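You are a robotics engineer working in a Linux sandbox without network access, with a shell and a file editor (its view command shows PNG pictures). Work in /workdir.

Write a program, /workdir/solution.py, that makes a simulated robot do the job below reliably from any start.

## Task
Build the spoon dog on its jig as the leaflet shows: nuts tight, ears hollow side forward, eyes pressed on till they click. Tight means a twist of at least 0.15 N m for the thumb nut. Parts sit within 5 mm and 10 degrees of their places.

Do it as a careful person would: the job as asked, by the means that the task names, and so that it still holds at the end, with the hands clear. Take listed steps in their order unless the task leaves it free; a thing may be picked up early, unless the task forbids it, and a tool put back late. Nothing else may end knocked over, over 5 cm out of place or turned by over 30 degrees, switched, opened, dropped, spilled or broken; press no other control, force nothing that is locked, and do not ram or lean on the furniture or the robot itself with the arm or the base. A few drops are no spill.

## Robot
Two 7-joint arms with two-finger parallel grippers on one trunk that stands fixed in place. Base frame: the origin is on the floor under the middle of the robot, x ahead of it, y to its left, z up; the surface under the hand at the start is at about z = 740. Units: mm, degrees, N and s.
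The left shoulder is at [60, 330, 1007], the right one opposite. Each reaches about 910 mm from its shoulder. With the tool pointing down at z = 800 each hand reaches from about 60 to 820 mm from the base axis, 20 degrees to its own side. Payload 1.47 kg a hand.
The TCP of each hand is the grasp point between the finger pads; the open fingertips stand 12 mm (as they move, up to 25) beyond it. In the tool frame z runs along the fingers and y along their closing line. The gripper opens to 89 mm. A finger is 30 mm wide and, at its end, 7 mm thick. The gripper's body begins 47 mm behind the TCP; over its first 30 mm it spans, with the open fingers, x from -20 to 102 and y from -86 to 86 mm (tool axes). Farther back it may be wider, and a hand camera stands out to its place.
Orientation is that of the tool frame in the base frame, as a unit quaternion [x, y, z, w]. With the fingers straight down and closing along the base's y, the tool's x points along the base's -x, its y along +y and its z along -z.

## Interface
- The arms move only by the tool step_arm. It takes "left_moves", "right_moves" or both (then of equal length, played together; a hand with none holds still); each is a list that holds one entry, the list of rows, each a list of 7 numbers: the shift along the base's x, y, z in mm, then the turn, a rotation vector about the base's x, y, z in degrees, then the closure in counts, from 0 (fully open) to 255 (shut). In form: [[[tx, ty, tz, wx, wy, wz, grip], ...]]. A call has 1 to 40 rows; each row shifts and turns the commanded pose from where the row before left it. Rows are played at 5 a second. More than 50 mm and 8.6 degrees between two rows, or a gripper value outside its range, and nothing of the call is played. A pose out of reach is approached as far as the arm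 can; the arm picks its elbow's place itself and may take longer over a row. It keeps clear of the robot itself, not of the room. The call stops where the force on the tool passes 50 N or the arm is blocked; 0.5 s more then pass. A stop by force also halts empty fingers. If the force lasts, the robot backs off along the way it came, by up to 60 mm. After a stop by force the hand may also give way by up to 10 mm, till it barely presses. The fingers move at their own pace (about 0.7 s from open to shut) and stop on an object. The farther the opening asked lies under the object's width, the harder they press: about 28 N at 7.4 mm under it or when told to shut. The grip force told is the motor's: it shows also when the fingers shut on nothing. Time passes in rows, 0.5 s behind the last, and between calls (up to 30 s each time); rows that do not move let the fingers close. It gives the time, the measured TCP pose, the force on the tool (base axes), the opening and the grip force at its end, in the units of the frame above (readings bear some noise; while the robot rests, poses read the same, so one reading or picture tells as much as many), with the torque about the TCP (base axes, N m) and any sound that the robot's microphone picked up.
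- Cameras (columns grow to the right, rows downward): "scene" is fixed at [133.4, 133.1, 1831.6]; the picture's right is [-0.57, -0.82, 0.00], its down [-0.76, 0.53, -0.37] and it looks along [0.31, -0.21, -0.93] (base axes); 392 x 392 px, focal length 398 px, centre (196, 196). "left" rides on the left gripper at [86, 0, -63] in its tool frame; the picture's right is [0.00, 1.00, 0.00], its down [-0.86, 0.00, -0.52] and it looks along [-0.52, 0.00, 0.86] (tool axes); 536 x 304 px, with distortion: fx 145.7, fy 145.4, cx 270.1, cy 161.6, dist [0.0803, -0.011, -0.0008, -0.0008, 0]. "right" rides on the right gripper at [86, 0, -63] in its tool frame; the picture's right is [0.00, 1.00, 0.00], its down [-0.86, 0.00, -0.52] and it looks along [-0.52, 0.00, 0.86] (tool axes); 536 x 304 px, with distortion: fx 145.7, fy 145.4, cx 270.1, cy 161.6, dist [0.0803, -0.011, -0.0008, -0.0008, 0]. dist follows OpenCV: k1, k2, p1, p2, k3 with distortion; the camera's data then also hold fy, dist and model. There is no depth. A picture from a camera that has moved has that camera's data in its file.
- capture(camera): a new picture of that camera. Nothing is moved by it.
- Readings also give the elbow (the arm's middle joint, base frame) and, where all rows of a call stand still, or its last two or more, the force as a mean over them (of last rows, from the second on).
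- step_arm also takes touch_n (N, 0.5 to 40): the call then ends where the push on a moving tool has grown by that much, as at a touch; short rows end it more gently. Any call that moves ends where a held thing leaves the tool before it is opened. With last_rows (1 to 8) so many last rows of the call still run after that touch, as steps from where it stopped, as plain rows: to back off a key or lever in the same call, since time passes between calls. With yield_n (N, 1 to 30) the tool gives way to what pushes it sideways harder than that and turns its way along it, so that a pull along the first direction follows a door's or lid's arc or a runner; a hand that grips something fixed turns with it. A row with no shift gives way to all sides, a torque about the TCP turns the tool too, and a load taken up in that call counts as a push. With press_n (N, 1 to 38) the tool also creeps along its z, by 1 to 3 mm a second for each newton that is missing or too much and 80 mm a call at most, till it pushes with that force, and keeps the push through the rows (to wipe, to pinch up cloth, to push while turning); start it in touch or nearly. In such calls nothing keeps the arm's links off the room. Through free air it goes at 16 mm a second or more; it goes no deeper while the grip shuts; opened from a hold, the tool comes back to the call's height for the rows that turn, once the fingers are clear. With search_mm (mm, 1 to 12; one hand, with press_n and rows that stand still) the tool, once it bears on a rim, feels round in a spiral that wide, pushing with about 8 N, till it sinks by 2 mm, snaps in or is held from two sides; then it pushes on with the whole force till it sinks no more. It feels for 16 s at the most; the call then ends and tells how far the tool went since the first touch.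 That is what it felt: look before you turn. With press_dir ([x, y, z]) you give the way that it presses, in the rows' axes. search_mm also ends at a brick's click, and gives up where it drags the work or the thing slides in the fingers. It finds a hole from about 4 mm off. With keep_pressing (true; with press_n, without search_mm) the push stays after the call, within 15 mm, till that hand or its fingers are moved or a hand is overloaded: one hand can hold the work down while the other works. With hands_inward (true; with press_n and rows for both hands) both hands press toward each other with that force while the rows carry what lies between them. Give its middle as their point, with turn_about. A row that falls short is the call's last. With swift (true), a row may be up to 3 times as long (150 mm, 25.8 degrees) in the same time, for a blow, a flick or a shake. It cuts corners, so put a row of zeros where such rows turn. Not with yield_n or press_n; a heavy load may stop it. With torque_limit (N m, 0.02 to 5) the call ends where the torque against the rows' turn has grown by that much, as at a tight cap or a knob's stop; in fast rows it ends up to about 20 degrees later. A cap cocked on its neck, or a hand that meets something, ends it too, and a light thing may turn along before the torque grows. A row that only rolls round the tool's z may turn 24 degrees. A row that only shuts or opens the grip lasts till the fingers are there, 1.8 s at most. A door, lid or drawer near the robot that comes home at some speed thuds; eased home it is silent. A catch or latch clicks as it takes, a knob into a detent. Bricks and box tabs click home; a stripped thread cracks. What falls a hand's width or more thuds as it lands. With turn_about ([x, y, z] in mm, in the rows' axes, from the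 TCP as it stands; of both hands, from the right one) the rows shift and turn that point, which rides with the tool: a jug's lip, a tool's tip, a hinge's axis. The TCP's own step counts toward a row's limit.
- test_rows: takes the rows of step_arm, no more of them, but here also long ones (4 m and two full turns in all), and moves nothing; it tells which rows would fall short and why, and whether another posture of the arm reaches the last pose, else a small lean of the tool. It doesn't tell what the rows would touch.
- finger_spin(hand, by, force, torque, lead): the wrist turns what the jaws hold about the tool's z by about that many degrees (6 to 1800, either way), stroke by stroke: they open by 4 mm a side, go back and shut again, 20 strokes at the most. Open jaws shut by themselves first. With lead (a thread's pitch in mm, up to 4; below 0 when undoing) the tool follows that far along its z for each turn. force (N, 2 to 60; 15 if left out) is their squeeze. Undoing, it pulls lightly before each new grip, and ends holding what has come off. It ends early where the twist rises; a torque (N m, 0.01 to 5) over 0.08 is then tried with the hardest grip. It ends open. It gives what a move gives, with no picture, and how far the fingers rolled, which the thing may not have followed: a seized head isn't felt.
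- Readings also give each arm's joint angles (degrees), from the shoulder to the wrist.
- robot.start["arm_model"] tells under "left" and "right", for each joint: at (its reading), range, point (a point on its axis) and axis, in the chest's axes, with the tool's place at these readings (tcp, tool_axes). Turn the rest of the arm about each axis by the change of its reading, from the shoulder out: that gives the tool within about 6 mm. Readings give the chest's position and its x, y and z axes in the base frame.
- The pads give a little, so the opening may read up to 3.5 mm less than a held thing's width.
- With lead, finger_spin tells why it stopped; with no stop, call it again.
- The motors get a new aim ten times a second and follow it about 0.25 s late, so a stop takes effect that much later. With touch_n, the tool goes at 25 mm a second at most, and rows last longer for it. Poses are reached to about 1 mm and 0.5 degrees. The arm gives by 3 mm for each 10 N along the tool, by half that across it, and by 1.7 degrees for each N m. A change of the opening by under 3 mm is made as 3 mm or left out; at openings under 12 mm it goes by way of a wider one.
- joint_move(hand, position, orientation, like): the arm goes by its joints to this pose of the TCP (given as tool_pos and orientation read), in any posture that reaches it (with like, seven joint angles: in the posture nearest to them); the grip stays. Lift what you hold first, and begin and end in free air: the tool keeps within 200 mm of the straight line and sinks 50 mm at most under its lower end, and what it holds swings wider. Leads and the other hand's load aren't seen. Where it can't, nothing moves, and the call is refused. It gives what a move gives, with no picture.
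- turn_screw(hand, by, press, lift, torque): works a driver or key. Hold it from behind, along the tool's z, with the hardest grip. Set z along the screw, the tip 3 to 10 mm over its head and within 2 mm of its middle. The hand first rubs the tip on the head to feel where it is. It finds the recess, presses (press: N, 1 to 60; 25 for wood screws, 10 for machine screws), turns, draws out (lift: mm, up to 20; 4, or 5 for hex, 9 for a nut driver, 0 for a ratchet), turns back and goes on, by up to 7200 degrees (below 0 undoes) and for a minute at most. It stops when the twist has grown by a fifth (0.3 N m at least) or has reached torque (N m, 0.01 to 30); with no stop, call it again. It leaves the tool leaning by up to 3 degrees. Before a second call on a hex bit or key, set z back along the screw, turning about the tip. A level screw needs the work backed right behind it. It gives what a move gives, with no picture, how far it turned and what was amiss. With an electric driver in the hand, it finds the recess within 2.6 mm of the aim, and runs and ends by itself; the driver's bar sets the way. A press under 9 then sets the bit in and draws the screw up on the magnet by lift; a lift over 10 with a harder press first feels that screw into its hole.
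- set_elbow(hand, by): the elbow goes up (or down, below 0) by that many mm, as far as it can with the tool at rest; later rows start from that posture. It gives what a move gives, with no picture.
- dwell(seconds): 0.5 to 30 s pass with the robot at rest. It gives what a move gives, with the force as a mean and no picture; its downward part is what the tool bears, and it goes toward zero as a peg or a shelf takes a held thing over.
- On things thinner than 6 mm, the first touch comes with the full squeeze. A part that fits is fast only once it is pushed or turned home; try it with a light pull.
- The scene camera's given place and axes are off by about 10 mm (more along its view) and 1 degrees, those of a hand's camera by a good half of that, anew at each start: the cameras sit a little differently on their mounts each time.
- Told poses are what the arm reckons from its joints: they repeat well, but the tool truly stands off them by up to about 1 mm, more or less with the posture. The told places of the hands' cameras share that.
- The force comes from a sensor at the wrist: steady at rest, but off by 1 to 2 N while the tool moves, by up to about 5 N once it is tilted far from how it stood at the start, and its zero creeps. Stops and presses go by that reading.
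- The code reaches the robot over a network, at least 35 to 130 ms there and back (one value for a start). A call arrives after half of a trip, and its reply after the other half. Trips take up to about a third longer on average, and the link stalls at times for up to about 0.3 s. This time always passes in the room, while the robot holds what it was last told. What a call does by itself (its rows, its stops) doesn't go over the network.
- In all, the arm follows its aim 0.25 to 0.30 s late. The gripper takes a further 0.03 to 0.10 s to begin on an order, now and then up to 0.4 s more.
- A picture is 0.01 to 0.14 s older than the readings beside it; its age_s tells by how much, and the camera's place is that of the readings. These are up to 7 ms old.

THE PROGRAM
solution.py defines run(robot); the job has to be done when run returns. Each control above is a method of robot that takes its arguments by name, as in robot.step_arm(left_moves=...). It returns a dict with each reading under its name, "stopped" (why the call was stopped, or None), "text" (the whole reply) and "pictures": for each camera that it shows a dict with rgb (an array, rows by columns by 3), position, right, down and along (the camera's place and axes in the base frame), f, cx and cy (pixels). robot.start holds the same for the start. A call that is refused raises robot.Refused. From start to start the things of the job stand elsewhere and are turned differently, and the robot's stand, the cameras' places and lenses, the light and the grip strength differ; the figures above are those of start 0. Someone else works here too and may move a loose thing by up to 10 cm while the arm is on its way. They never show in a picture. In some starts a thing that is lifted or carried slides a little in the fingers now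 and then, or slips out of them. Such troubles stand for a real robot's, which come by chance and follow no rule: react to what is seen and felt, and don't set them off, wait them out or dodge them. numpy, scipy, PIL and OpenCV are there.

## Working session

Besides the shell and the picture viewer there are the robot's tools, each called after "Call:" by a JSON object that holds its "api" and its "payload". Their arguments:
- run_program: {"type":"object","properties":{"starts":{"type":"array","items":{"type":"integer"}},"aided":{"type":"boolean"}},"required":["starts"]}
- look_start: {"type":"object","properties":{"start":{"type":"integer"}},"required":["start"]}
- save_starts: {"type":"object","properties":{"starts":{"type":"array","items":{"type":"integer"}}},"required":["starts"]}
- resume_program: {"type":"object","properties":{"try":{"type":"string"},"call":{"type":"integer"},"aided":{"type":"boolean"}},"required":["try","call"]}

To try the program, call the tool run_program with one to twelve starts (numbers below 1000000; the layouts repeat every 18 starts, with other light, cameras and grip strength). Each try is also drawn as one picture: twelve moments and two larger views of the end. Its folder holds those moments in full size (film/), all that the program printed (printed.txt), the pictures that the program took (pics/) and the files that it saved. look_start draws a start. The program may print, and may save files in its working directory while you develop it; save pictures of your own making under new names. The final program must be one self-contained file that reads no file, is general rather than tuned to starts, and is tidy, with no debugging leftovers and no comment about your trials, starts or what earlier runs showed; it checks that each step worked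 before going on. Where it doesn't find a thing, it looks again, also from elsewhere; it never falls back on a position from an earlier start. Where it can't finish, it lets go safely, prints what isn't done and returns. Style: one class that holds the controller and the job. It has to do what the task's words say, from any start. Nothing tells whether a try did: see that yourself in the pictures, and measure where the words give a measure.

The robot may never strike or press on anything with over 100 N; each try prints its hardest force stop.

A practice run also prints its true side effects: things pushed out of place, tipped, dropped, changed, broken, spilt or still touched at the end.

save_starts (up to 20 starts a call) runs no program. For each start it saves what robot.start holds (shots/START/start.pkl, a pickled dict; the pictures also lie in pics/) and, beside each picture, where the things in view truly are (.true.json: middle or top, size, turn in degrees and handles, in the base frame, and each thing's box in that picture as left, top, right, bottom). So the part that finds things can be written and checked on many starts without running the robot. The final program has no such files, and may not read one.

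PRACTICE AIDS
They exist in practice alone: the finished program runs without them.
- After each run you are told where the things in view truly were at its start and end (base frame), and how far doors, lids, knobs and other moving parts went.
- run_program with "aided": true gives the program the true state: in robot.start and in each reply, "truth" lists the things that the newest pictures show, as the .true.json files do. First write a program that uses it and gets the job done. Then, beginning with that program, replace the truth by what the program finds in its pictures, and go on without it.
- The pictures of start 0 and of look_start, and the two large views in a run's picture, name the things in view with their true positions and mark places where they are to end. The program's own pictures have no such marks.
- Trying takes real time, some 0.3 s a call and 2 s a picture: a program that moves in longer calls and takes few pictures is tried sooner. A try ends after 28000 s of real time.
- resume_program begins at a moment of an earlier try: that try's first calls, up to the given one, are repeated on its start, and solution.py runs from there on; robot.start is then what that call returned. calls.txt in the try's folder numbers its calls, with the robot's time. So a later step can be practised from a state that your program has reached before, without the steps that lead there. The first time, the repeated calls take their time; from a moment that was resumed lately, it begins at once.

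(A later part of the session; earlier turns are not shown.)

View /workdir/tmp/a.png

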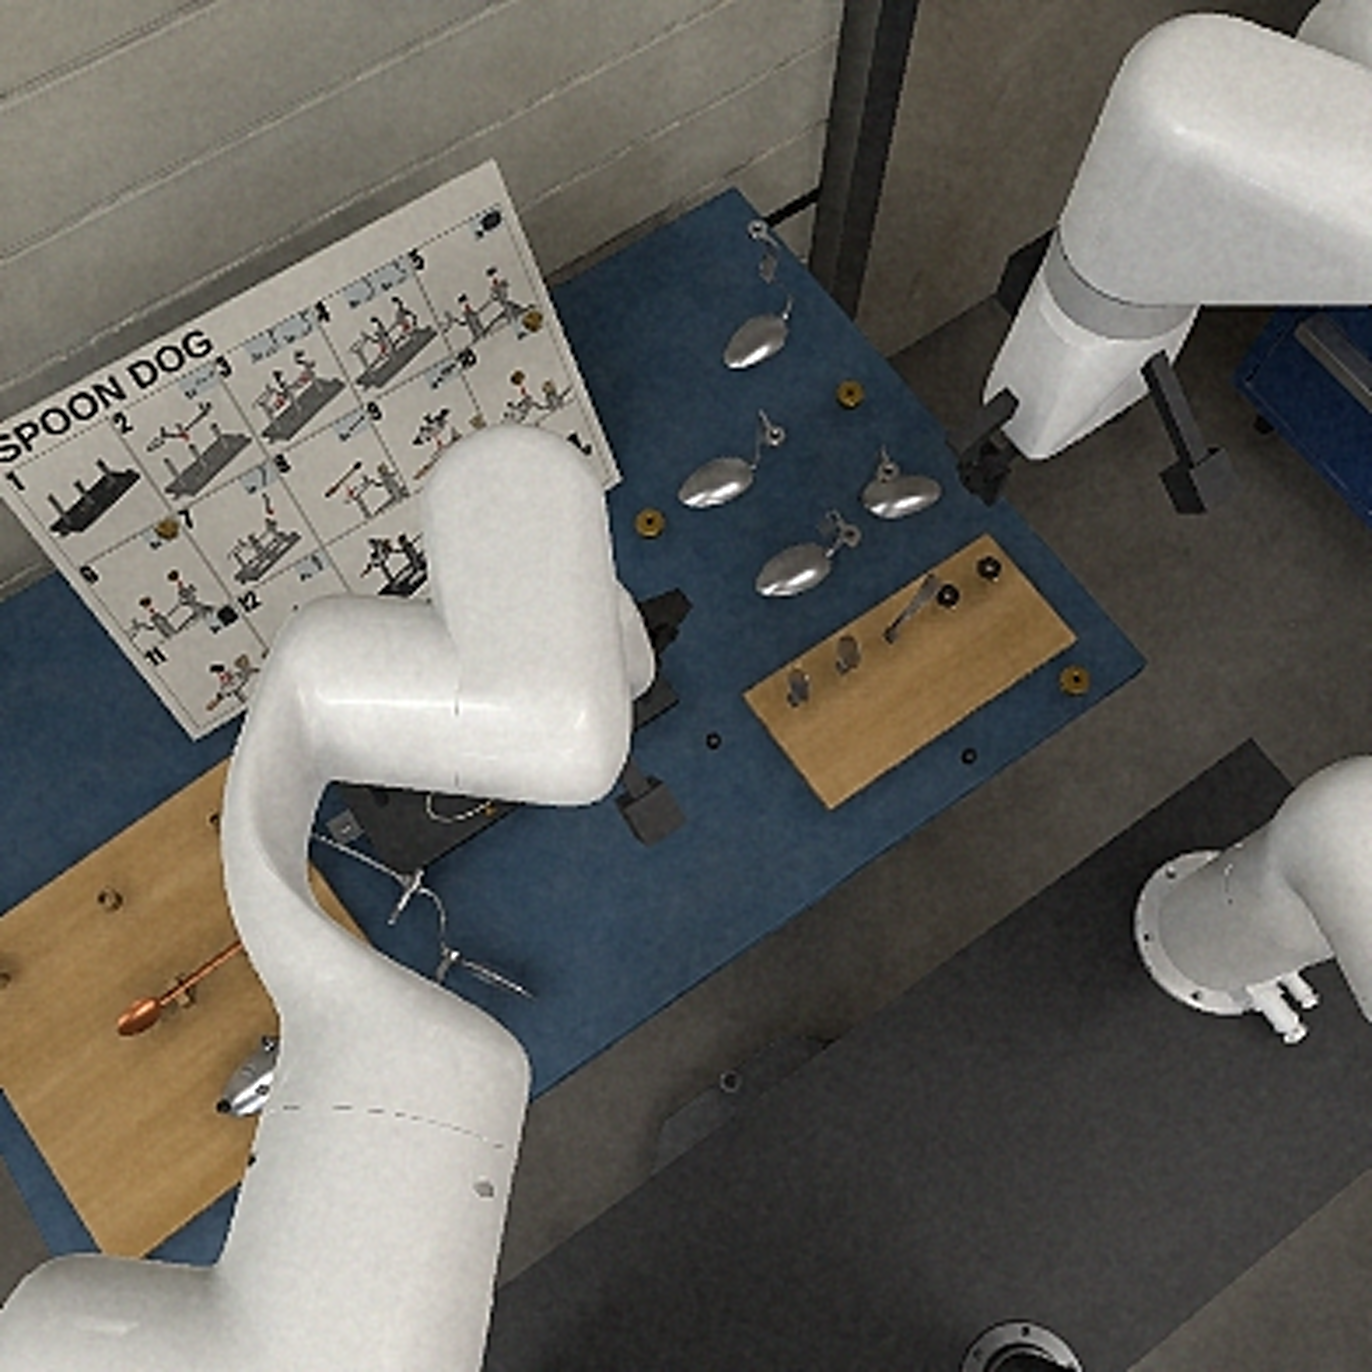

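View /workdir/tmp/m0.png

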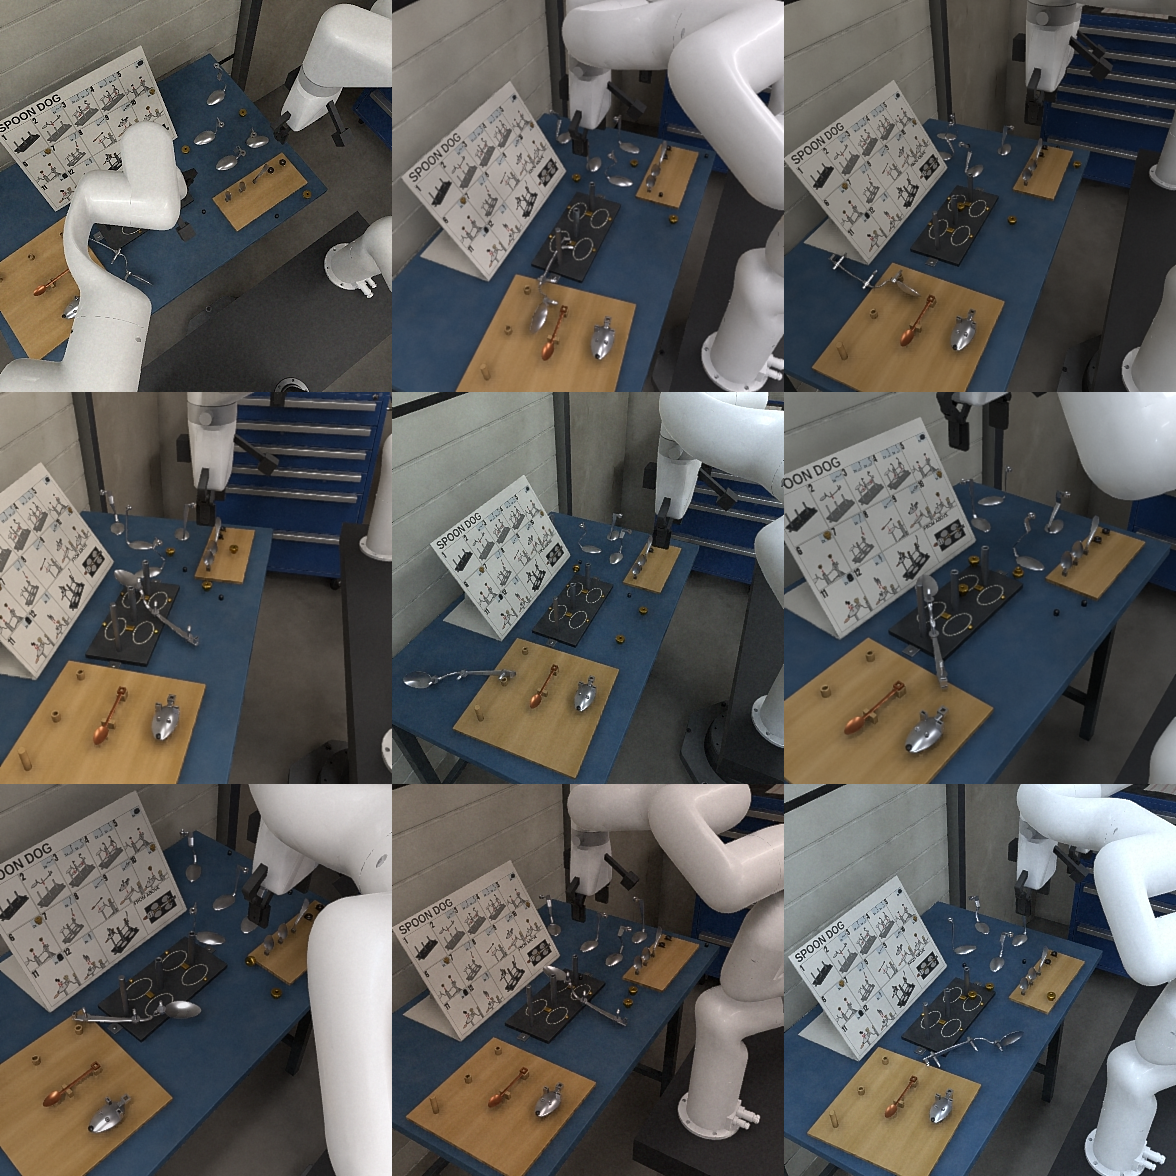

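View /workdir/tmp/m1.png

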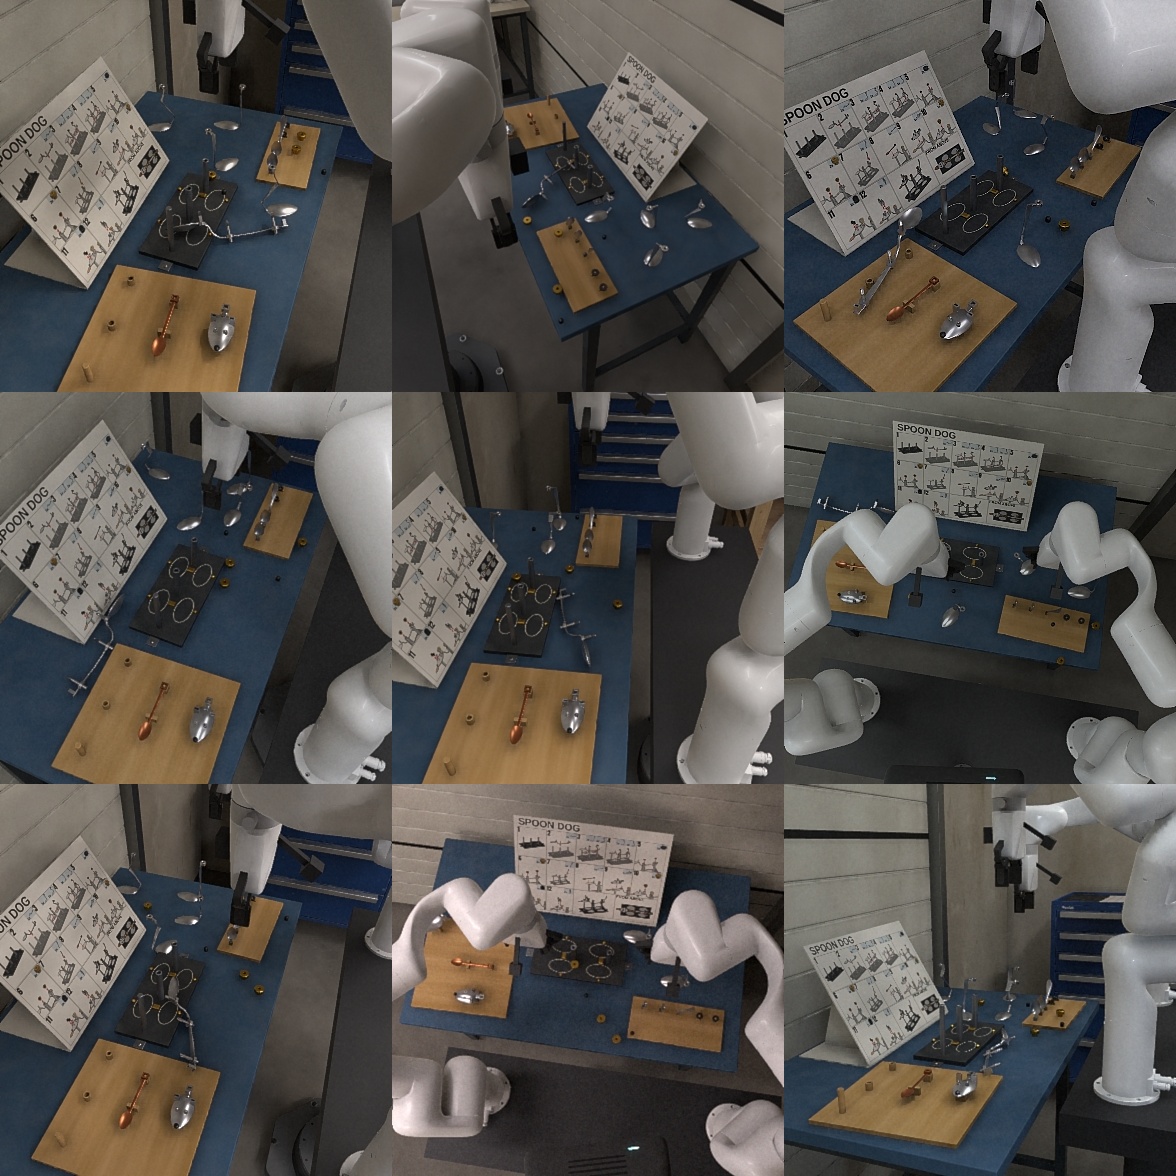

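```bash
cd /workdir; cat > tmp/tab.py <<'E'
import json,collections
T=collections.defaultdict(list)
for s in range(18):
    seen={}
    for c in ['scene','left','right']:
        for t in json.load(open(f'shots/{s}/pics/000_{c}.true.json'))['things']:
            seen[(t['name'],tuple(t['centre']))]=t
    for (n,c),t in seen.items():
        T[n].append((s,c,t['size'],t['yaw'],t['tilt'],t['foot_top_z'],{k:v for k,v in t.items() if k not in('name','centre','size','yaw','tilt','foot_top_z','box')}))
for n in T:
    print(n)
    for r in T[n]: print('  ',r[0],[int(x) for x in r[1]],[int(x) for x in r[2]],int(r[3]),r[4],[int(x) for x in r[5]],r[6] or '')
E
python3 tmp/tab.py
```

```text
spoon spine
   0 [432, 186, 759] [259, 41, 77] 30 85 [734, 783] 
   1 [460, 311, 767] [259, 41, 77] -89 72 [733, 801] 
   2 [663, 330, 762] [259, 41, 77] -13 69 [725, 798] 
   3 [576, 86, 791] [259, 41, 77] 150 7 [736, 845] 
   4 [756, 534, 761] [259, 41, 77] -161 61 [711, 811] 
   5 [548, 147, 791] [259, 41, 77] 137 1 [749, 832] 
   6 [589, 203, 791] [259, 41, 77] 39 1 [749, 832] 
   7 [453, 170, 791] [259, 41, 77] 176 7 [737, 844] 
   8 [446, 225, 758] [259, 41, 77] 57 95 [731, 786] 
   9 [434, 6, 766] [259, 41, 77] -146 53 [726, 806] 
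   10 [566, 208, 760] [259, 41, 77] 20 102 [727, 792] 
   11 [490, 339, 789] [259, 41, 77] 107 0 [750, 827] 
   12 [575, 285, 756] [259, 41, 77] 87 77 [726, 786] 
   13 [342, 27, 756] [259, 41, 77] -75 75 [726, 786] 
   14 [642, 465, 756] [259, 41, 77] 83 75 [726, 786] 
   15 [501, 108, 766] [259, 41, 77] 113 52 [717, 815] 
   16 [553, 503, 787] [259, 41, 77] -47 5 [738, 836] 
   17 [353, 248, 759] [259, 41, 77] 107 67 [718, 801] 
spoon tongue
   0 [475, 341, 768] [121, 22, 10] -86 0 [763, 773] 
   1 [401, 420, 768] [121, 22, 10] -84 0 [763, 773] 
   2 [512, 399, 768] [121, 22, 10] -90 0 [763, 773] 
   3 [573, 370, 768] [121, 22, 10] -91 0 [763, 773] 
   4 [560, 476, 768] [121, 22, 10] -87 0 [763, 773] 
   5 [514, 333, 768] [121, 22, 10] -91 0 [763, 773] 
   6 [571, 383, 768] [121, 22, 10] -94 0 [763, 773] 
   7 [436, 499, 768] [121, 22, 10] -90 0 [763, 773] 
   8 [516, 441, 768] [121, 22, 10] -86 0 [763, 773] 
   9 [455, 273, 768] [121, 22, 10] -82 0 [763, 773] 
   10 [617, 530, 768] [121, 22, 10] -95 0 [763, 773] 
   11 [393, 384, 768] [121, 22, 10] -92 0 [763, 773] 
   12 [391, 385, 768] [121, 22, 10] -87 0 [763, 773] 
   13 [410, 281, 768] [121, 22, 10] -90 0 [763, 773] 
   14 [444, 425, 768] [121, 22, 10] -88 0 [763, 773] 
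   15 [518, 322, 768] [121, 22, 10] -89 0 [763, 773] 
   16 [403, 442, 768] [121, 22, 10] -89 0 [763, 773] 
   17 [439, 489, 768] [121, 22, 10] -87 0 [763, 773] 
spoon skull
   0 [381, 321, 779] [88, 43, 21] -86 0 [768, 789] 
   1 [308, 398, 779] [88, 43, 21] -84 0 [768, 789] 
   2 [417, 388, 779] [88, 43, 21] -90 0 [768, 789] 
   3 [478, 360, 779] [88, 43, 21] -91 0 [768, 789] 
   4 [466, 459, 779] [88, 43, 21] -87 0 [768, 789] 
   5 [419, 322, 779] [88, 43, 21] -91 0 [768, 789] 
   6 [475, 377, 779] [88, 43, 21] -94 0 [768, 789] 
   7 [341, 487, 779] [88, 43, 21] -90 0 [768, 789] 
   8 [422, 422, 779] [88, 43, 21] -86 0 [768, 789] 
   9 [363, 249, 779] [88, 43, 21] -82 0 [768, 789] 
   10 [521, 525, 779] [88, 43, 21] -95 0 [768, 789] 
   11 [297, 376, 779] [88, 43, 21] -92 0 [768, 789] 
   12 [297, 367, 779] [88, 43, 21] -87 0 [768, 789] 
   13 [315, 269, 779] [88, 43, 21] -90 0 [768, 789] 
   14 [349, 410, 779] [88, 43, 21] -88 0 [768, 789] 
   15 [423, 309, 779] [88, 43, 21] -89 0 [768, 789] 
   16 [308, 428, 779] [88, 43, 21] -89 0 [768, 789] 
   17 [344, 472, 779] [88, 43, 21] -87 0 [768, 789] 
right hind leg
   0 [489, -249, 791] [85, 59, 102] -95 0 [740, 842] 
   1 [688, -225, 791] [85, 59, 102] 83 0 [740, 842] 
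   2 [628, -138, 791] [85, 59, 102] 80 0 [740, 842] 
   3 [641, -92, 791] [85, 59, 102] -144 0 [740, 842] 
   4 [594, -98, 791] [85, 59, 102] -91 0 [740, 842] 
   5 [546, -189, 791] [85, 59, 102] -3 0 [740, 842] 
   6 [598, -198, 791] [85, 59, 102] -76 0 [740, 842] 
   7 [487, -71, 791] [85, 59, 102] -91 0 [740, 842] 
   8 [558, -126, 791] [85, 59, 102] -78 0 [740, 842] 
   9 [350, -110, 791] [85, 59, 102] 27 0 [740, 842] 
   10 [647, 37, 791] [85, 59, 102] -2 0 [740, 842] 
   11 [493, -212, 791] [85, 59, 102] -102 0 [740, 842] 
   12 [437, -202, 791] [85, 59, 102] -95 0 [740, 842] 
   13 [460, -299, 791] [85, 59, 102] -91 0 [740, 842] 
   14 [344, 106, 791] [85, 59, 102] -27 0 [740, 842] 
   15 [637, -128, 791] [85, 59, 102] 64 0 [740, 842] 
   16 [434, -145, 791] [85, 59, 102] -87 0 [740, 842] 
   17 [433, -45, 791] [85, 59, 102] -96 0 [740, 842] 
left hind leg
   0 [714, -357, 795] [85, 59, 110] -82 0 [740, 850] 
   1 [446, -84, 795] [85, 59, 110] 4 0 [740, 850] 
   2 [746, -189, 795] [85, 59, 110] 174 0 [740, 850] 
   3 [819, -302, 795] [85, 59, 110] -69 0 [740, 850] 
   4 [704, -94, 795] [85, 59, 110] 7 0 [740, 850] 
   5 [563, -347, 795] [85, 59, 110] 95 0 [740, 850] 
   6 [845, -240, 795] [85, 59, 110] -55 0 [740, 850] 
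   7 [747, -115, 795] [85, 59, 110] -48 0 [740, 850] 
   8 [704, -263, 795] [85, 59, 110] -39 0 [740, 850] 
   9 [741, -324, 795] [85, 59, 110] -141 0 [740, 850] 
   10 [895, -106, 795] [85, 59, 110] 147 0 [740, 850] 
   11 [649, -235, 795] [85, 59, 110] 155 0 [740, 850] 
   12 [715, -278, 795] [85, 59, 110] -6 0 [740, 850] 
   13 [722, -326, 795] [85, 59, 110] -4 0 [740, 850] 
   14 [618, -223, 795] [85, 59, 110] -79 0 [740, 850] 
   15 [831, -340, 795] [85, 59, 110] -171 0 [740, 850] 
   16 [665, -207, 795] [85, 59, 110] 130 0 [740, 850] 
   17 [689, -146, 795] [85, 59, 110] -117 0 [740, 850] 
right front leg
   0 [597, -240, 791] [78, 59, 102] -97 0 [740, 842] 
   1 [549, -133, 791] [78, 59, 102] 93 0 [740, 842] 
   2 [785, -284, 791] [78, 59, 102] -174 0 [740, 842] 
   3 [714, -229, 791] [78, 59, 102] 1 0 [740, 842] 
   4 [877, -126, 791] [78, 59, 102] 154 0 [740, 842] 
   5 [765, -368, 791] [78, 59, 102] -125 0 [740, 842] 
   6 [692, -208, 791] [78, 59, 102] -94 0 [740, 842] 
   7 [586, -93, 791] [78, 59, 102] -97 0 [740, 842] 
   8 [692, -139, 791] [78, 59, 102] 52 0 [740, 842] 
   9 [519, -223, 791] [78, 59, 102] 60 0 [740, 842] 
   10 [767, -29, 791] [78, 59, 102] -94 0 [740, 842] 
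   11 [298, 135, 791] [78, 59, 102] -32 0 [740, 842] 
   12 [535, -128, 791] [78, 59, 102] -126 0 [740, 842] 
   13 [627, -265, 791] [78, 59, 102] -90 0 [740, 842] 
   14 [544, -85, 791] [78, 59, 102] 140 0 [740, 842] 
   15 [605, -245, 791] [78, 59, 102] -156 0 [740, 842] 
   16 [555, -17, 791] [78, 59, 102] -93 0 [740, 842] 
   17 [537, -15, 791] [78, 59, 102] -56 0 [740, 842] 
left front leg
   0 [497, -359, 795] [78, 59, 110] 66 0 [740, 850] 
   1 [473, -247, 795] [78, 59, 110] -16 0 [740, 850] 
   2 [567, -288, 795] [78, 59, 110] 90 0 [740, 850] 
   3 [606, -304, 795] [78, 59, 110] 111 0 [740, 850] 
   4 [653, -219, 795] [78, 59, 110] 92 0 [740, 850] 
   5 [732, -249, 795] [78, 59, 110] -30 0 [740, 850] 
   6 [642, -79, 795] [78, 59, 110] 28 0 [740, 850] 
   7 [498, -212, 795] [78, 59, 110] -85 0 [740, 850] 
   8 [569, -267, 795] [78, 59, 110] -93 0 [740, 850] 
   9 [563, -395, 795] [78, 59, 110] -171 0 [740, 850] 
   10 [722, -154, 795] [78, 59, 110] -153 0 [740, 850] 
   11 [628, -352, 795] [78, 59, 110] 9 0 [740, 850] 
   12 [476, -322, 795] [78, 59, 110] -128 0 [740, 850] 
   13 [464, -419, 795] [78, 59, 110] -84 0 [740, 850] 
   14 [494, -259, 795] [78, 59, 110] -82 0 [740, 850] 
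   15 [641, -366, 795] [78, 59, 110] 177 0 [740, 850] 
   16 [522, -170, 795] [78, 59, 110] 72 0 [740, 850] 
   17 [475, -226, 795] [78, 59, 110] 95 0 [740, 850] 
spoon ear
   0 [400, -175, 780] [7, 26, 57] -90 6 [751, 809] 
   0 [400, -225, 780] [7, 26, 57] -90 6 [751, 809] 
   1 [350, -75, 780] [7, 26, 57] -90 6 [751, 809] 
   1 [350, -125, 780] [7, 26, 57] -90 6 [751, 809] 
   2 [450, -125, 780] [7, 26, 57] -90 6 [751, 809] 
   2 [450, -175, 780] [7, 26, 57] -90 6 [751, 809] 
   3 [500, -125, 780] [7, 26, 57] -90 6 [751, 809] 
   3 [500, -175, 780] [7, 26, 57] -90 6 [751, 809] 
   4 [505, -4, 780] [7, 26, 57] -90 6 [751, 809] 
   4 [504, -54, 780] [7, 26, 57] -90 6 [751, 809] 
   5 [450, -175, 780] [7, 26, 57] -90 6 [751, 809] 
   5 [450, -225, 780] [7, 26, 57] -90 6 [751, 809] 
   6 [510, -131, 780] [7, 26, 57] -92 6 [751, 809] 
   6 [508, -181, 780] [7, 26, 57] -92 6 [751, 809] 
   7 [400, -25, 780] [7, 26, 57] -90 6 [751, 809] 
   7 [400, -75, 780] [7, 26, 57] -90 6 [751, 809] 
   8 [434, -26, 780] [7, 26, 57] -92 6 [751, 809] 
   8 [432, -76, 780] [7, 26, 57] -92 6 [751, 809] 
   9 [394, -215, 780] [7, 26, 57] -87 6 [751, 809] 
   9 [397, -265, 780] [7, 26, 57] -87 6 [751, 809] 
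   10 [550, 25, 780] [7, 26, 57] -90 6 [751, 809] 
   10 [550, -25, 780] [7, 26, 57] -90 6 [751, 809] 
   11 [352, -142, 780] [7, 26, 57] -88 6 [751, 809] 
   11 [354, -192, 780] [7, 26, 57] -88 6 [751, 809] 
   12 [353, -140, 780] [7, 26, 57] -89 6 [751, 809] 
   12 [354, -190, 780] [7, 26, 57] -89 6 [751, 809] 
   13 [347, -245, 780] [7, 26, 57] -89 6 [751, 809] 
   13 [347, -295, 780] [7, 26, 57] -89 6 [751, 809] 
   14 [406, -70, 780] [7, 26, 57] -94 6 [751, 809] 
   14 [402, -120, 780] [7, 26, 57] -94 6 [751, 809] 
   15 [462, -186, 780] [7, 26, 57] -93 6 [751, 809] 
   15 [460, -236, 780] [7, 26, 57] -93 6 [751, 809] 
   16 [351, -65, 780] [7, 26, 57] -91 6 [751, 809] 
   16 [350, -115, 780] [7, 26, 57] -91 6 [751, 809] 
   17 [337, -10, 780] [7, 26, 57] -91 6 [751, 809] 
   17 [336, -60, 780] [7, 26, 57] -91 6 [751, 809] 
spoon tail
   0 [400, -286, 793] [26, 14, 84] -90 6 [749, 836] 
   1 [350, -186, 793] [26, 14, 84] -90 6 [749, 836] 
   2 [450, -236, 793] [26, 14, 84] -90 6 [749, 836] 
   3 [500, -236, 793] [26, 14, 84] -90 6 [749, 836] 
   4 [504, -115, 793] [26, 14, 84] -90 6 [749, 836] 
   5 [450, -286, 793] [26, 14, 84] -90 6 [749, 836] 
   6 [506, -243, 793] [26, 14, 84] -92 6 [749, 836] 
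   7 [400, -136, 793] [26, 14, 84] -90 6 [749, 836] 
   8 [430, -137, 793] [26, 14, 84] -92 6 [749, 836] 
   9 [400, -326, 793] [26, 14, 84] -87 6 [749, 836] 
   10 [550, -86, 793] [26, 14, 84] -90 6 [749, 836] 
   11 [357, -253, 793] [26, 14, 84] -88 6 [749, 836] 
   12 [355, -251, 793] [26, 14, 84] -89 6 [749, 836] 
   13 [348, -356, 793] [26, 14, 84] -89 6 [749, 836] 
   14 [399, -181, 793] [26, 14, 84] -94 6 [749, 836] 
   15 [457, -297, 793] [26, 14, 84] -93 6 [749, 836] 
   16 [349, -176, 793] [26, 14, 84] -91 6 [749, 836] 
   17 [334, -122, 793] [26, 14, 84] -91 6 [749, 836] 
spacer ring
   0 [400, -330, 759] [18, 18, 6] -90 0 [756, 762] 
   0 [400, -375, 759] [18, 18, 6] -90 0 [756, 762] 
   1 [350, -230, 759] [18, 18, 6] -90 0 [756, 762] 
   1 [350, -275, 759] [18, 18, 6] -90 0 [756, 762] 
   2 [450, -280, 759] [18, 18, 6] -90 0 [756, 762] 
   2 [450, -325, 759] [18, 18, 6] -90 0 [756, 762] 
   3 [500, -280, 759] [18, 18, 6] -90 0 [756, 762] 
   3 [500, -325, 759] [18, 18, 6] -90 0 [756, 762] 
   4 [503, -159, 759] [18, 18, 6] -90 0 [756, 762] 
   4 [503, -204, 759] [18, 18, 6] -90 0 [756, 762] 
   5 [450, -330, 759] [18, 18, 6] -90 0 [756, 762] 
   5 [450, -375, 759] [18, 18, 6] -90 0 [756, 762] 
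   6 [504, -286, 759] [18, 18, 6] -92 0 [756, 762] 
   6 [503, -331, 759] [18, 18, 6] -92 0 [756, 762] 
   7 [400, -180, 759] [18, 18, 6] -90 0 [756, 762] 
   7 [400, -225, 759] [18, 18, 6] -90 0 [756, 762] 
   8 [429, -181, 759] [18, 18, 6] -92 0 [756, 762] 
   8 [427, -226, 759] [18, 18, 6] -92 0 [756, 762] 
   9 [402, -370, 759] [18, 18, 6] -87 0 [756, 762] 
   9 [404, -415, 759] [18, 18, 6] -87 0 [756, 762] 
   10 [550, -130, 759] [18, 18, 6] -90 0 [756, 762] 
   10 [550, -175, 759] [18, 18, 6] -90 0 [756, 762] 
   11 [358, -297, 759] [18, 18, 6] -88 0 [756, 762] 
   11 [360, -342, 759] [18, 18, 6] -88 0 [756, 762] 
   12 [356, -295, 759] [18, 18, 6] -89 0 [756, 762] 
   12 [357, -340, 759] [18, 18, 6] -89 0 [756, 762] 
   13 [348, -400, 759] [18, 18, 6] -89 0 [756, 762] 
   13 [349, -445, 759] [18, 18, 6] -89 0 [756, 762] 
   14 [396, -225, 759] [18, 18, 6] -94 0 [756, 762] 
   14 [393, -270, 759] [18, 18, 6] -94 0 [756, 762] 
   15 [455, -341, 759] [18, 18, 6] -93 0 [756, 762] 
   15 [453, -386, 759] [18, 18, 6] -93 0 [756, 762] 
   16 [348, -220, 759] [18, 18, 6] -91 0 [756, 762] 
   16 [347, -265, 759] [18, 18, 6] -91 0 [756, 762] 
   17 [333, -166, 759] [18, 18, 6] -91 0 [756, 762] 
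   17 [332, -211, 759] [18, 18, 6] -91 0 [756, 762] 
thumb nut
   0 [600, -164, 749] [23, 23, 18] -92 0 [740, 758] 
   0 [282, -371, 749] [23, 23, 18] 163 0 [740, 758] 
   0 [605, -383, 749] [23, 23, 18] 87 0 [740, 758] 
   1 [262, 10, 749] [23, 23, 18] -158 0 [740, 758] 
   1 [426, -172, 749] [23, 23, 18] -20 0 [740, 758] 
   1 [558, -45, 749] [23, 23, 18] 111 0 [740, 758] 
   2 [579, 53, 761] [23, 23, 18] -44 0 [752, 770] 
   2 [333, -278, 749] [23, 23, 18] -72 0 [740, 758] 
   2 [438, 37, 749] [23, 23, 18] 175 0 [740, 758] 
   3 [451, -218, 759] [23, 23, 18] -3 0 [750, 768] 
   3 [490, -53, 749] [23, 23, 18] 90 0 [740, 758] 
   3 [617, -186, 749] [23, 23, 18] 114 0 [740, 758] 
   4 [457, 259, 749] [23, 23, 18] 26 0 [740, 758] 
   4 [692, 34, 752] [23, 23, 18] -166 90 [738, 766] 
   4 [436, 131, 749] [23, 23, 18] -151 0 [740, 758] 
   5 [585, 10, 761] [23, 23, 18] 54 0 [752, 770] 
   5 [626, -87, 761] [23, 23, 18] 87 0 [752, 770] 
   5 [537, -125, 749] [23, 23, 18] 127 180 [740, 758] 
   6 [426, -50, 749] [23, 23, 18] -151 0 [740, 758] 
   6 [523, -88, 751] [23, 23, 18] 89 72 [737, 765] 
   6 [380, -127, 749] [23, 23, 18] -107 0 [740, 758] 
   7 [701, -204, 749] [23, 23, 18] 89 0 [740, 758] 
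   7 [362, 106, 749] [23, 23, 18] 84 0 [740, 758] 
   7 [375, 53, 749] [23, 23, 18] 129 0 [740, 758] 
   8 [522, 10, 761] [23, 23, 18] -69 0 [752, 770] 
   8 [547, 63, 761] [23, 23, 18] -7 0 [752, 770] 
   8 [360, -39, 759] [23, 23, 18] -93 0 [750, 768] 
   9 [521, -137, 761] [23, 23, 18] -52 0 [752, 770] 
   9 [355, -374, 759] [23, 23, 18] -177 0 [750, 768] 
   9 [355, -311, 759] [23, 23, 18] 40 0 [750, 768] 
   10 [447, -131, 749] [23, 23, 18] 95 0 [740, 758] 
   10 [512, 21, 759] [23, 23, 18] 5 0 [750, 768] 
   10 [449, 104, 749] [23, 23, 18] 46 0 [740, 758] 
   11 [282, 33, 749] [23, 23, 18] 109 0 [740, 758] 
   11 [498, -61, 751] [23, 23, 18] -131 62 [733, 769] 
   11 [228, -217, 749] [23, 23, 18] 122 0 [740, 758] 
   12 [380, 30, 749] [23, 23, 18] -49 0 [740, 758] 
   12 [390, -34, 749] [23, 23, 18] -129 0 [740, 758] 
   12 [245, -171, 749] [23, 23, 18] -116 0 [740, 758] 
   13 [250, -53, 749] [23, 23, 18] 35 0 [740, 758] 
   13 [517, -114, 761] [23, 23, 18] 8 0 [752, 770] 
   13 [388, -177, 749] [23, 23, 18] 4 0 [740, 758] 
   14 [386, -314, 749] [23, 23, 18] -7 0 [740, 758] 
   14 [382, 239, 749] [23, 23, 18] 97 0 [740, 758] 
   14 [267, -226, 749] [23, 23, 18] 169 180 [740, 758] 
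   15 [736, -261, 749] [23, 23, 18] 140 0 [740, 758] 
   15 [401, -84, 749] [23, 23, 18] -29 0 [740, 758] 
   15 [354, -46, 749] [23, 23, 18] 88 0 [740, 758] 
   16 [444, 148, 761] [23, 23, 18] 116 0 [752, 770] 
   16 [301, 51, 749] [23, 23, 18] -8 0 [740, 758] 
   16 [250, 0, 749] [23, 23, 18] -78 0 [740, 758] 
   17 [283, -64, 759] [23, 23, 18] -156 0 [750, 768] 
   17 [314, 84, 749] [23, 23, 18] 55 0 [740, 758] 
   17 [540, -119, 749] [23, 23, 18] 48 0 [740, 758] 
bead eye
   0 [411, -98, 746] [12, 12, 13] -42 0 [740, 753] 
   1 [316, -65, 756] [12, 12, 13] 41 0 [750, 763] 
   2 [413, -359, 746] [12, 12, 13] -53 0 [740, 753] 
   3 [451, -23, 746] [12, 12, 13] -142 0 [740, 753] 
   4 [496, 76, 746] [12, 12, 13] -174 0 [740, 753] 
   5 [407, -57, 746] [12, 12, 13] 130 0 [740, 753] 
   7 [520, 78, 758] [12, 12, 13] -136 0 [752, 765] 
   9 [275, -265, 746] [12, 12, 13] -103 0 [740, 753] 
   10 [426, -204, 746] [12, 12, 13] -139 0 [740, 753] 
   11 [269, -84, 746] [12, 12, 13] -2 0 [740, 753] 
   12 [439, -133, 746] [12, 12, 13] 132 0 [740, 753] 
   13 [404, -455, 746] [12, 12, 13] -139 0 [740, 753] 
   14 [423, 121, 746] [12, 12, 13] 125 0 [740, 753] 
   15 [521, -148, 746] [12, 12, 13] -116 0 [740, 753] 
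   16 [364, 103, 746] [12, 12, 13] 136 0 [740, 753] 
   17 [259, 17, 756] [12, 12, 13] -20 0 [750, 763] 
fittings board
   6 [476, -225, 750] [260, 120, 21] -92 0 [740, 761] 
   8 [401, -120, 750] [260, 120, 21] -92 0 [740, 761] 
```

```bash
cd /workdir; cat > tmp/geo.py <<'E'
import pickle, numpy as np, cv2, json
def ray(p,u,v):
    if 'dist' in p:
        K=np.array([[p['f'],0,p['cx']],[0,p['fy'],p['cy']],[0,0,1.]])
        x,y=cv2.undistortPointsIter(np.array([[[u,v]]],float),K,np.array(p['dist'],float),None,None,(3,50,1e-9))[0,0]
    else: x,y=(u-p['cx'])/p['f'],(v-p['cy'])/p['f']
    d=np.array(p['along'])+x*np.array(p['right'])+y*np.array(p['down'])
    return np.array(p['position']),d/np.linalg.norm(d)
def onz(p,u,v,z):
    o,d=ray(p,u,v); return o+d*(z-o[2])/d[2]
E
python3 -c "
import sys; sys.path.insert(0,'tmp')
from geo import *
d=pickle.load(open('shots/0/start.pkl','rb'));p=d['pictures']['scene']
for u,v,z in [(620,478,745),(195,738,745),(493,160,950),(493,160,900),(735,188,740),(1143,663,740)]: print(onz(p,u/3.5,v/3.5,z))
cv2.imwrite('tmp/a.png',cv2.resize(d['pictures']['left']['rgb'],None,fx=2.5,fy=2.5,interpolation=cv2.INTER_CUBIC)[:,:,::-1])
"
```

```text
[ 692.17584342 -182.89863298  745.        ]
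[687.39975456 243.71695968 745.        ]
[ 889.30469927 -202.51571507  950.        ]
[ 932.1758823  -221.55018167  900.        ]
[ 903.20761593 -460.172587    740.        ]
[ 290.96415591 -449.44711853  740.        ]
```

View /workdir/tmp/a.png

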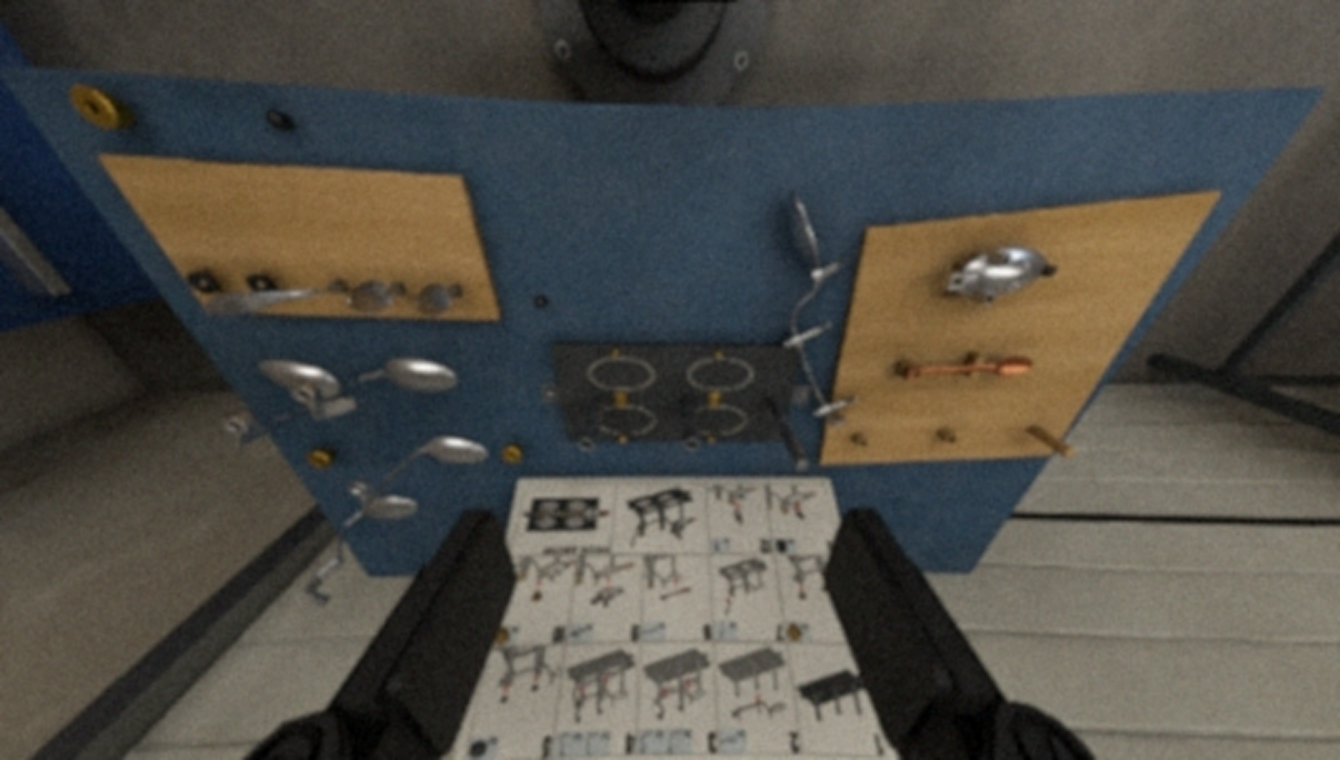

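```bash
cd /workdir; cat > lib.py <<'E'
import numpy as np, pickle, os, time
from scipy.spatial.transform import Rotation as Rot
DOWN=np.diag([-1.,1,-1])
def rz(a): return Rot.from_euler('z',a,degrees=True).as_matrix()
def ry(a): return Rot.from_euler('y',a,degrees=True).as_matrix()
def rx(a): return Rot.from_euler('x',a,degrees=True).as_matrix()
def ori(yaw=0,pitch=0,roll=0):
    "pitch>0: fingers lean forward (to +x at yaw 0)"
    return rz(yaw)@ry(-pitch)@DOWN@rz(roll)
class X:
    def __init__(s,robot):
        s.r=robot; s.last=robot.start; s.grip={'left':0,'right':0}; s.pics=[]
    def pose(s,h):
        return np.array(s.last[h+'_tool_pos'],float),Rot.from_quat(s.last[h+'_orientation']).as_matrix()
    def call(s,name,**k):
        r=getattr(s.r,name)(**k)
        if 'left_tool_pos' in r or 'right_tool_pos' in r: s.last={**s.last,**r}
        return r
    def rows(s,h,p=None,R=None,grip=None,v=40,w=8):
        p0,R0=s.pose(h)
        p=p0 if p is None else np.array(p,float); R=R0 if R is None else R
        if grip is not None: s.grip[h]=grip
        rv=np.degrees(Rot.from_matrix(R@R0.T).as_rotvec())
        n=int(max(1,np.ceil(np.linalg.norm(p-p0)/v),np.ceil(np.linalg.norm(rv)/w)))
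        return [[*map(float,(p-p0)/n),*map(float,rv/n),s.grip[h]]]*n
    def go(s,h,p=None,R=None,grip=None,v=40,w=8,hold=0,**k):
        rows=s.rows(h,p,R,grip,v,w)
        rows=rows+[[0,0,0,0,0,0,s.grip[h]]]*hold
        while rows:
            r=s.call('step_arm',**{h+'_moves':[rows[:40]]},**k); rows=rows[40:]
            if r['stopped']: print('STOP',h,r['stopped']); break
        return r
    def snap(s,cam,tag=''):
        r=s.r.capture(camera=cam); p=dict(r['pictures'][cam]); p['tag']=tag; p['cam']=cam; p['truth']=r.get('truth')
        for h in('left','right'): p[h]=s.pose(h); p[h+'_gap']=s.last[h+'_finger_gap']
        s.pics.append(p); return p
    def save(s,name='pics.pkl'): pickle.dump(s.pics,open(name,'wb'))
E
cat > solution.py <<'E'
import os,sys,time
def run(robot):
    print(os.getcwd(),os.listdir('.'),__file__ if '__file__' in globals() else None, sys.version)
    sys.path.insert(0,'/workdir')
    import lib
    from lib import X,ori,np
    x=X(robot)
    print([a for a in dir(robot) if not a.startswith('_')])
    r=x.go('left',[600,120,1000],ori(0,25)); print(r['text'],r.keys(),r['pictures'].keys())
    x.snap('left')
    r=x.go('left',[640,30,980],ori(0,25)); print(r['text'])
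    x.snap('left')
    r=x.go('left',[640,-60,980],ori(0,25)); print(r['text'])
    r=robot.capture(camera='scene'); print(r['text'],r.keys())
    x.snap('left')
    x.save()
E
```

```text
(no output)
```

Call:
{"api": "run_program", "payload": {"starts": [0], "aided": true}}

```text
start 0: the program ran to its end; ended at 6 s after 7 calls; force stops 0; side effects: none; picture: runs/003_start0/film.png
truly, at the start (base frame, mm): spoon spine middle [432.0, 186.0, 759.0], turned 30.0 degrees; spoon tongue middle [475.0, 341.0, 768.0], turned -86.0 degrees; spoon skull middle [381.0, 321.0, 779.0], turned -86.0 degrees; right hind leg middle [489.0, -249.0, 791.0], turned -95.0 degrees; left hind leg middle [714.0, -357.0, 795.0], turned -82.0 degrees; right front leg middle [597.0, -240.0, 791.0], turned -97.0 degrees; left front leg middle [497.0, -359.0, 795.0], turned 66.0 degrees; spoon ear middle [400.0, -175.0, 780.0], turned -90.0 degrees; spoon ear middle [400.0, -225.0, 780.0], turned -90.0 degrees; spoon tail middle [400.0, -286.0, 793.0], turned -90.0 degrees; spacer ring middle [400.0, -330.0, 759.0], turned -90.0 degrees; spacer ring middle [400.0, -375.0, 759.0], turned -90.0 degrees; thumb nut middle [600.0, -164.0, 749.0], turned -92.0 degrees; thumb nut middle [282.0, -371.0, 749.0], turned 163.0 degrees; thumb nut middle [605.0, -383.0, 749.0], turned 87.0 degrees; bead eye middle [411.0, -98.0, 746.0], turned -42.0 degrees
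truly, at the end (base frame, mm): spoon spine middle [432.0, 186.0, 759.0], turned 30.0 degrees; spoon tongue middle [475.0, 341.0, 768.0], turned -86.0 degrees; spoon skull middle [381.0, 321.0, 779.0], turned -86.0 degrees; right hind leg middle [489.0, -249.0, 791.0], turned -95.0 degrees; left hind leg middle [714.0, -357.0, 795.0], turned -82.0 degrees; right front leg middle [597.0, -240.0, 791.0], turned -97.0 degrees; left front leg middle [497.0, -359.0, 795.0], turned 66.0 degrees; spoon ear middle [400.0, -175.0, 780.0], turned -90.0 degrees; spoon ear middle [400.0, -225.0, 780.0], turned -90.0 degrees; spoon tail middle [400.0, -286.0, 793.0], turned -90.0 degrees; spacer ring middle [400.0, -330.0, 759.0], turned -90.0 degrees; spacer ring middle [400.0, -375.0, 759.0], turned -90.0 degrees; thumb nut middle [600.0, -164.0, 749.0], turned -92.0 degrees; thumb nut middle [282.0, -371.0, 749.0], turned 163.0 degrees; thumb nut middle [605.0, -383.0, 749.0], turned 87.0 degrees; bead eye middle [282.0, -261.0, 746.0], turned 40.0 degrees
 [0.0, 1.0, 0.001, 0.001]
right_ft_force: [0.0, 0.3, 0.1]
right_ft_torque: [-0.05, 0.0, 0.01]
right_finger_gap: 88.9
right_gripper_force: 0.0
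right_joint angles: [75.0, -49.9, -38.1, 120.1, -28.7, 101.3, -138.0]
right_elbow: [40.0, -529.1, 1226.8]
left joints allow a turn about the tool's z of: [30.0, -320.0]
chest position: [0.1, -0.0, 1007.2]
chest axes: [[1.0, 0.0, 0.0], [0.0, 1.0, 0.0], [0.0, 0.0, 1.0]] dict_keys(['stopped', 'text', 'clock', 'left_tool_pos', 'left_orientation', 'left_ft_force', 'left_ft_torque', 'left_finger_gap', 'left_gripper_force', 'left_joint angles', 'left_elbow', 'right_tool_pos', 'right_orientation', 'right_ft_force', 'right_ft_torque', 'right_finger_gap', 'right_gripper_force', 'right_joint angles', 'right_elbow', "left joints allow a turn about the tool's z of", 'chest position', 'chest axes', 'truth', 'pictures']) dict_keys([])
clock: 3.3
left_tool_pos: [640.8, 31.3, 981.2]
left_orientation: [0.0, 0.976, 0.001, 0.219]
left_ft_force: [-0.2, -0.1, 1.1]
left_ft_torque: [0.01, 0.03, -0.01]
left_finger_gap: 88.9
left_gripper_force: 0.0
left_joint angles: [31.3, 20.2, -1.1, 96.3, -18.2, 42.8, -138.4]
left_elbow: [189.0, 253.1, 1264.1]
right_tool_pos: [361.3, -289.5, 1115.3]
right_orientation: [0.0, 1.0, 0.001, 0.001]
right_ft_force: [0.0, -0.2, 0.0]
right_ft_torque: [0.03, 0.01, 0.01]
right_finger_gap: 88.9
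right_gripper_force: 0.2
right_joint angles: [75.0, -49.8, -38.1, 120.1, -28.7, 101.3, -138.0]
right_elbow: [40.0, -529.0, 1228.0]
left joints allow a turn about the tool's z of: [40.0, -350.0]
chest position: [0.1, 0.1, 1007.2]
chest axes: [[1.0, 0.0, 0.0], [0.0, 1.0, -0.0001], [0.0, 0.0001, 1.0]]
clock: 5.4
left_tool_pos: [639.8, -59.4, 979.7]
left_orientation: [0.001, 0.976, -0.001, 0.217]
left_ft_force: [-0.2, 0.1, 0.6]
left_ft_torque: [-0.01, 0.01, -0.01]
left_finger_gap: 88.9
left_gripper_force: 0.1
left_joint angles: [37.2, 30.8, 0.8, 80.2, -20.2, 50.4, -131.9]
left_elbow: [215.1, 210.9, 1232.1]
right_tool_pos: [361.4, -289.5, 1115.3]
right_orientation: [0.0, 1.0, 0.001, 0.0]
right_ft_force: [-0.1, -0.1, 0.0]
right_ft_torque: [0.01, 0.0, 0.01]
right_finger_gap: 88.9
right_gripper_force: 0.0
right_joint angles: [75.0, -49.8, -38.1, 120.1, -28.7, 101.3, -138.0]
right_elbow: [40.0, -529.0, 1228.0]
left joints allow a turn about the tool's z of: [50.0, -340.0]
chest position: [0.1, -0.0, 1007.2]
chest axes: [[1.0, 0.0, 0.0], [0.0, 1.0, 0.0], [0.0, 0.0, 1.0]]
taken dict_keys(['stopped', 'text', 'taken', 'truth', 'pictures'])
```

```bash
cd /workdir; ls -R runs/003_start0; head -20 runs/003_start0/printed.txt; cat runs/003_start0/calls.txt | cut -c1-300
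```

```text
runs/003_start0:
calls.txt
film
film.png
pics
pics.pkl
printed.txt
solution.py

runs/003_start0/film:
00_0s.png
01_0s.png
02_5s.png
03_5s.png
04_5s.png
05_5s.png
06_6s.png
07_6s.png
08_6s.png
09_6s.png
10_6s.png
11_6s.png

runs/003_start0/pics:
000_left.json
000_left.png
000_right.json
000_right.png
000_scene.json
000_scene.png
002_left.json
002_left.png
004_left.json
004_left.png
007_scene.json
007_scene.png
008_left.json
008_left.png
/workdir/runs/003_start0 ['.link', 'solution.py', 'printed.txt', 'pics'] solution.py 3.13.15 (main, Aug  5 2026, 12:25:43) [GCC 15.3.0]
['Refused', 'start']
clock: 2.0
left_tool_pos: [599.8, 119.1, 999.7]
left_orientation: [0.0, 0.977, 0.0, 0.213]
left_ft_force: [-0.3, -0.1, 0.6]
left_ft_torque: [0.0, 0.0, 0.01]
left_finger_gap: 88.9
left_gripper_force: 0.0
left_joint angles: [27.2, 5.0, -3.5, 113.7, -14.8, 39.5, -146.5]
left_elbow: [130.0, 297.0, 1294.1]
right_tool_pos: [361.4, -289.6, 1115.3]
right_orientation: [0.0, 1.0, 0.001, 0.001]
right_ft_force: [0.0, 0.3, 0.1]
right_ft_torque: [-0.05, 0.0, 0.01]
right_finger_gap: 88.9
right_gripper_force: 0.0
right_joint angles: [75.0, -49.9, -38.1, 120.1, -28.7, 101.3, -138.0]
right_elbow: [40.0, -529.1, 1226.8]
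left joints allow a turn about the tool's z of: [30.0, -320.0]
1 2.0 s step_arm
2 2.1 s capture
3 3.3 s step_arm
4 3.4 s capture
5 5.4 s step_arm
6 5.5 s capture
7 5.6 s capture
```

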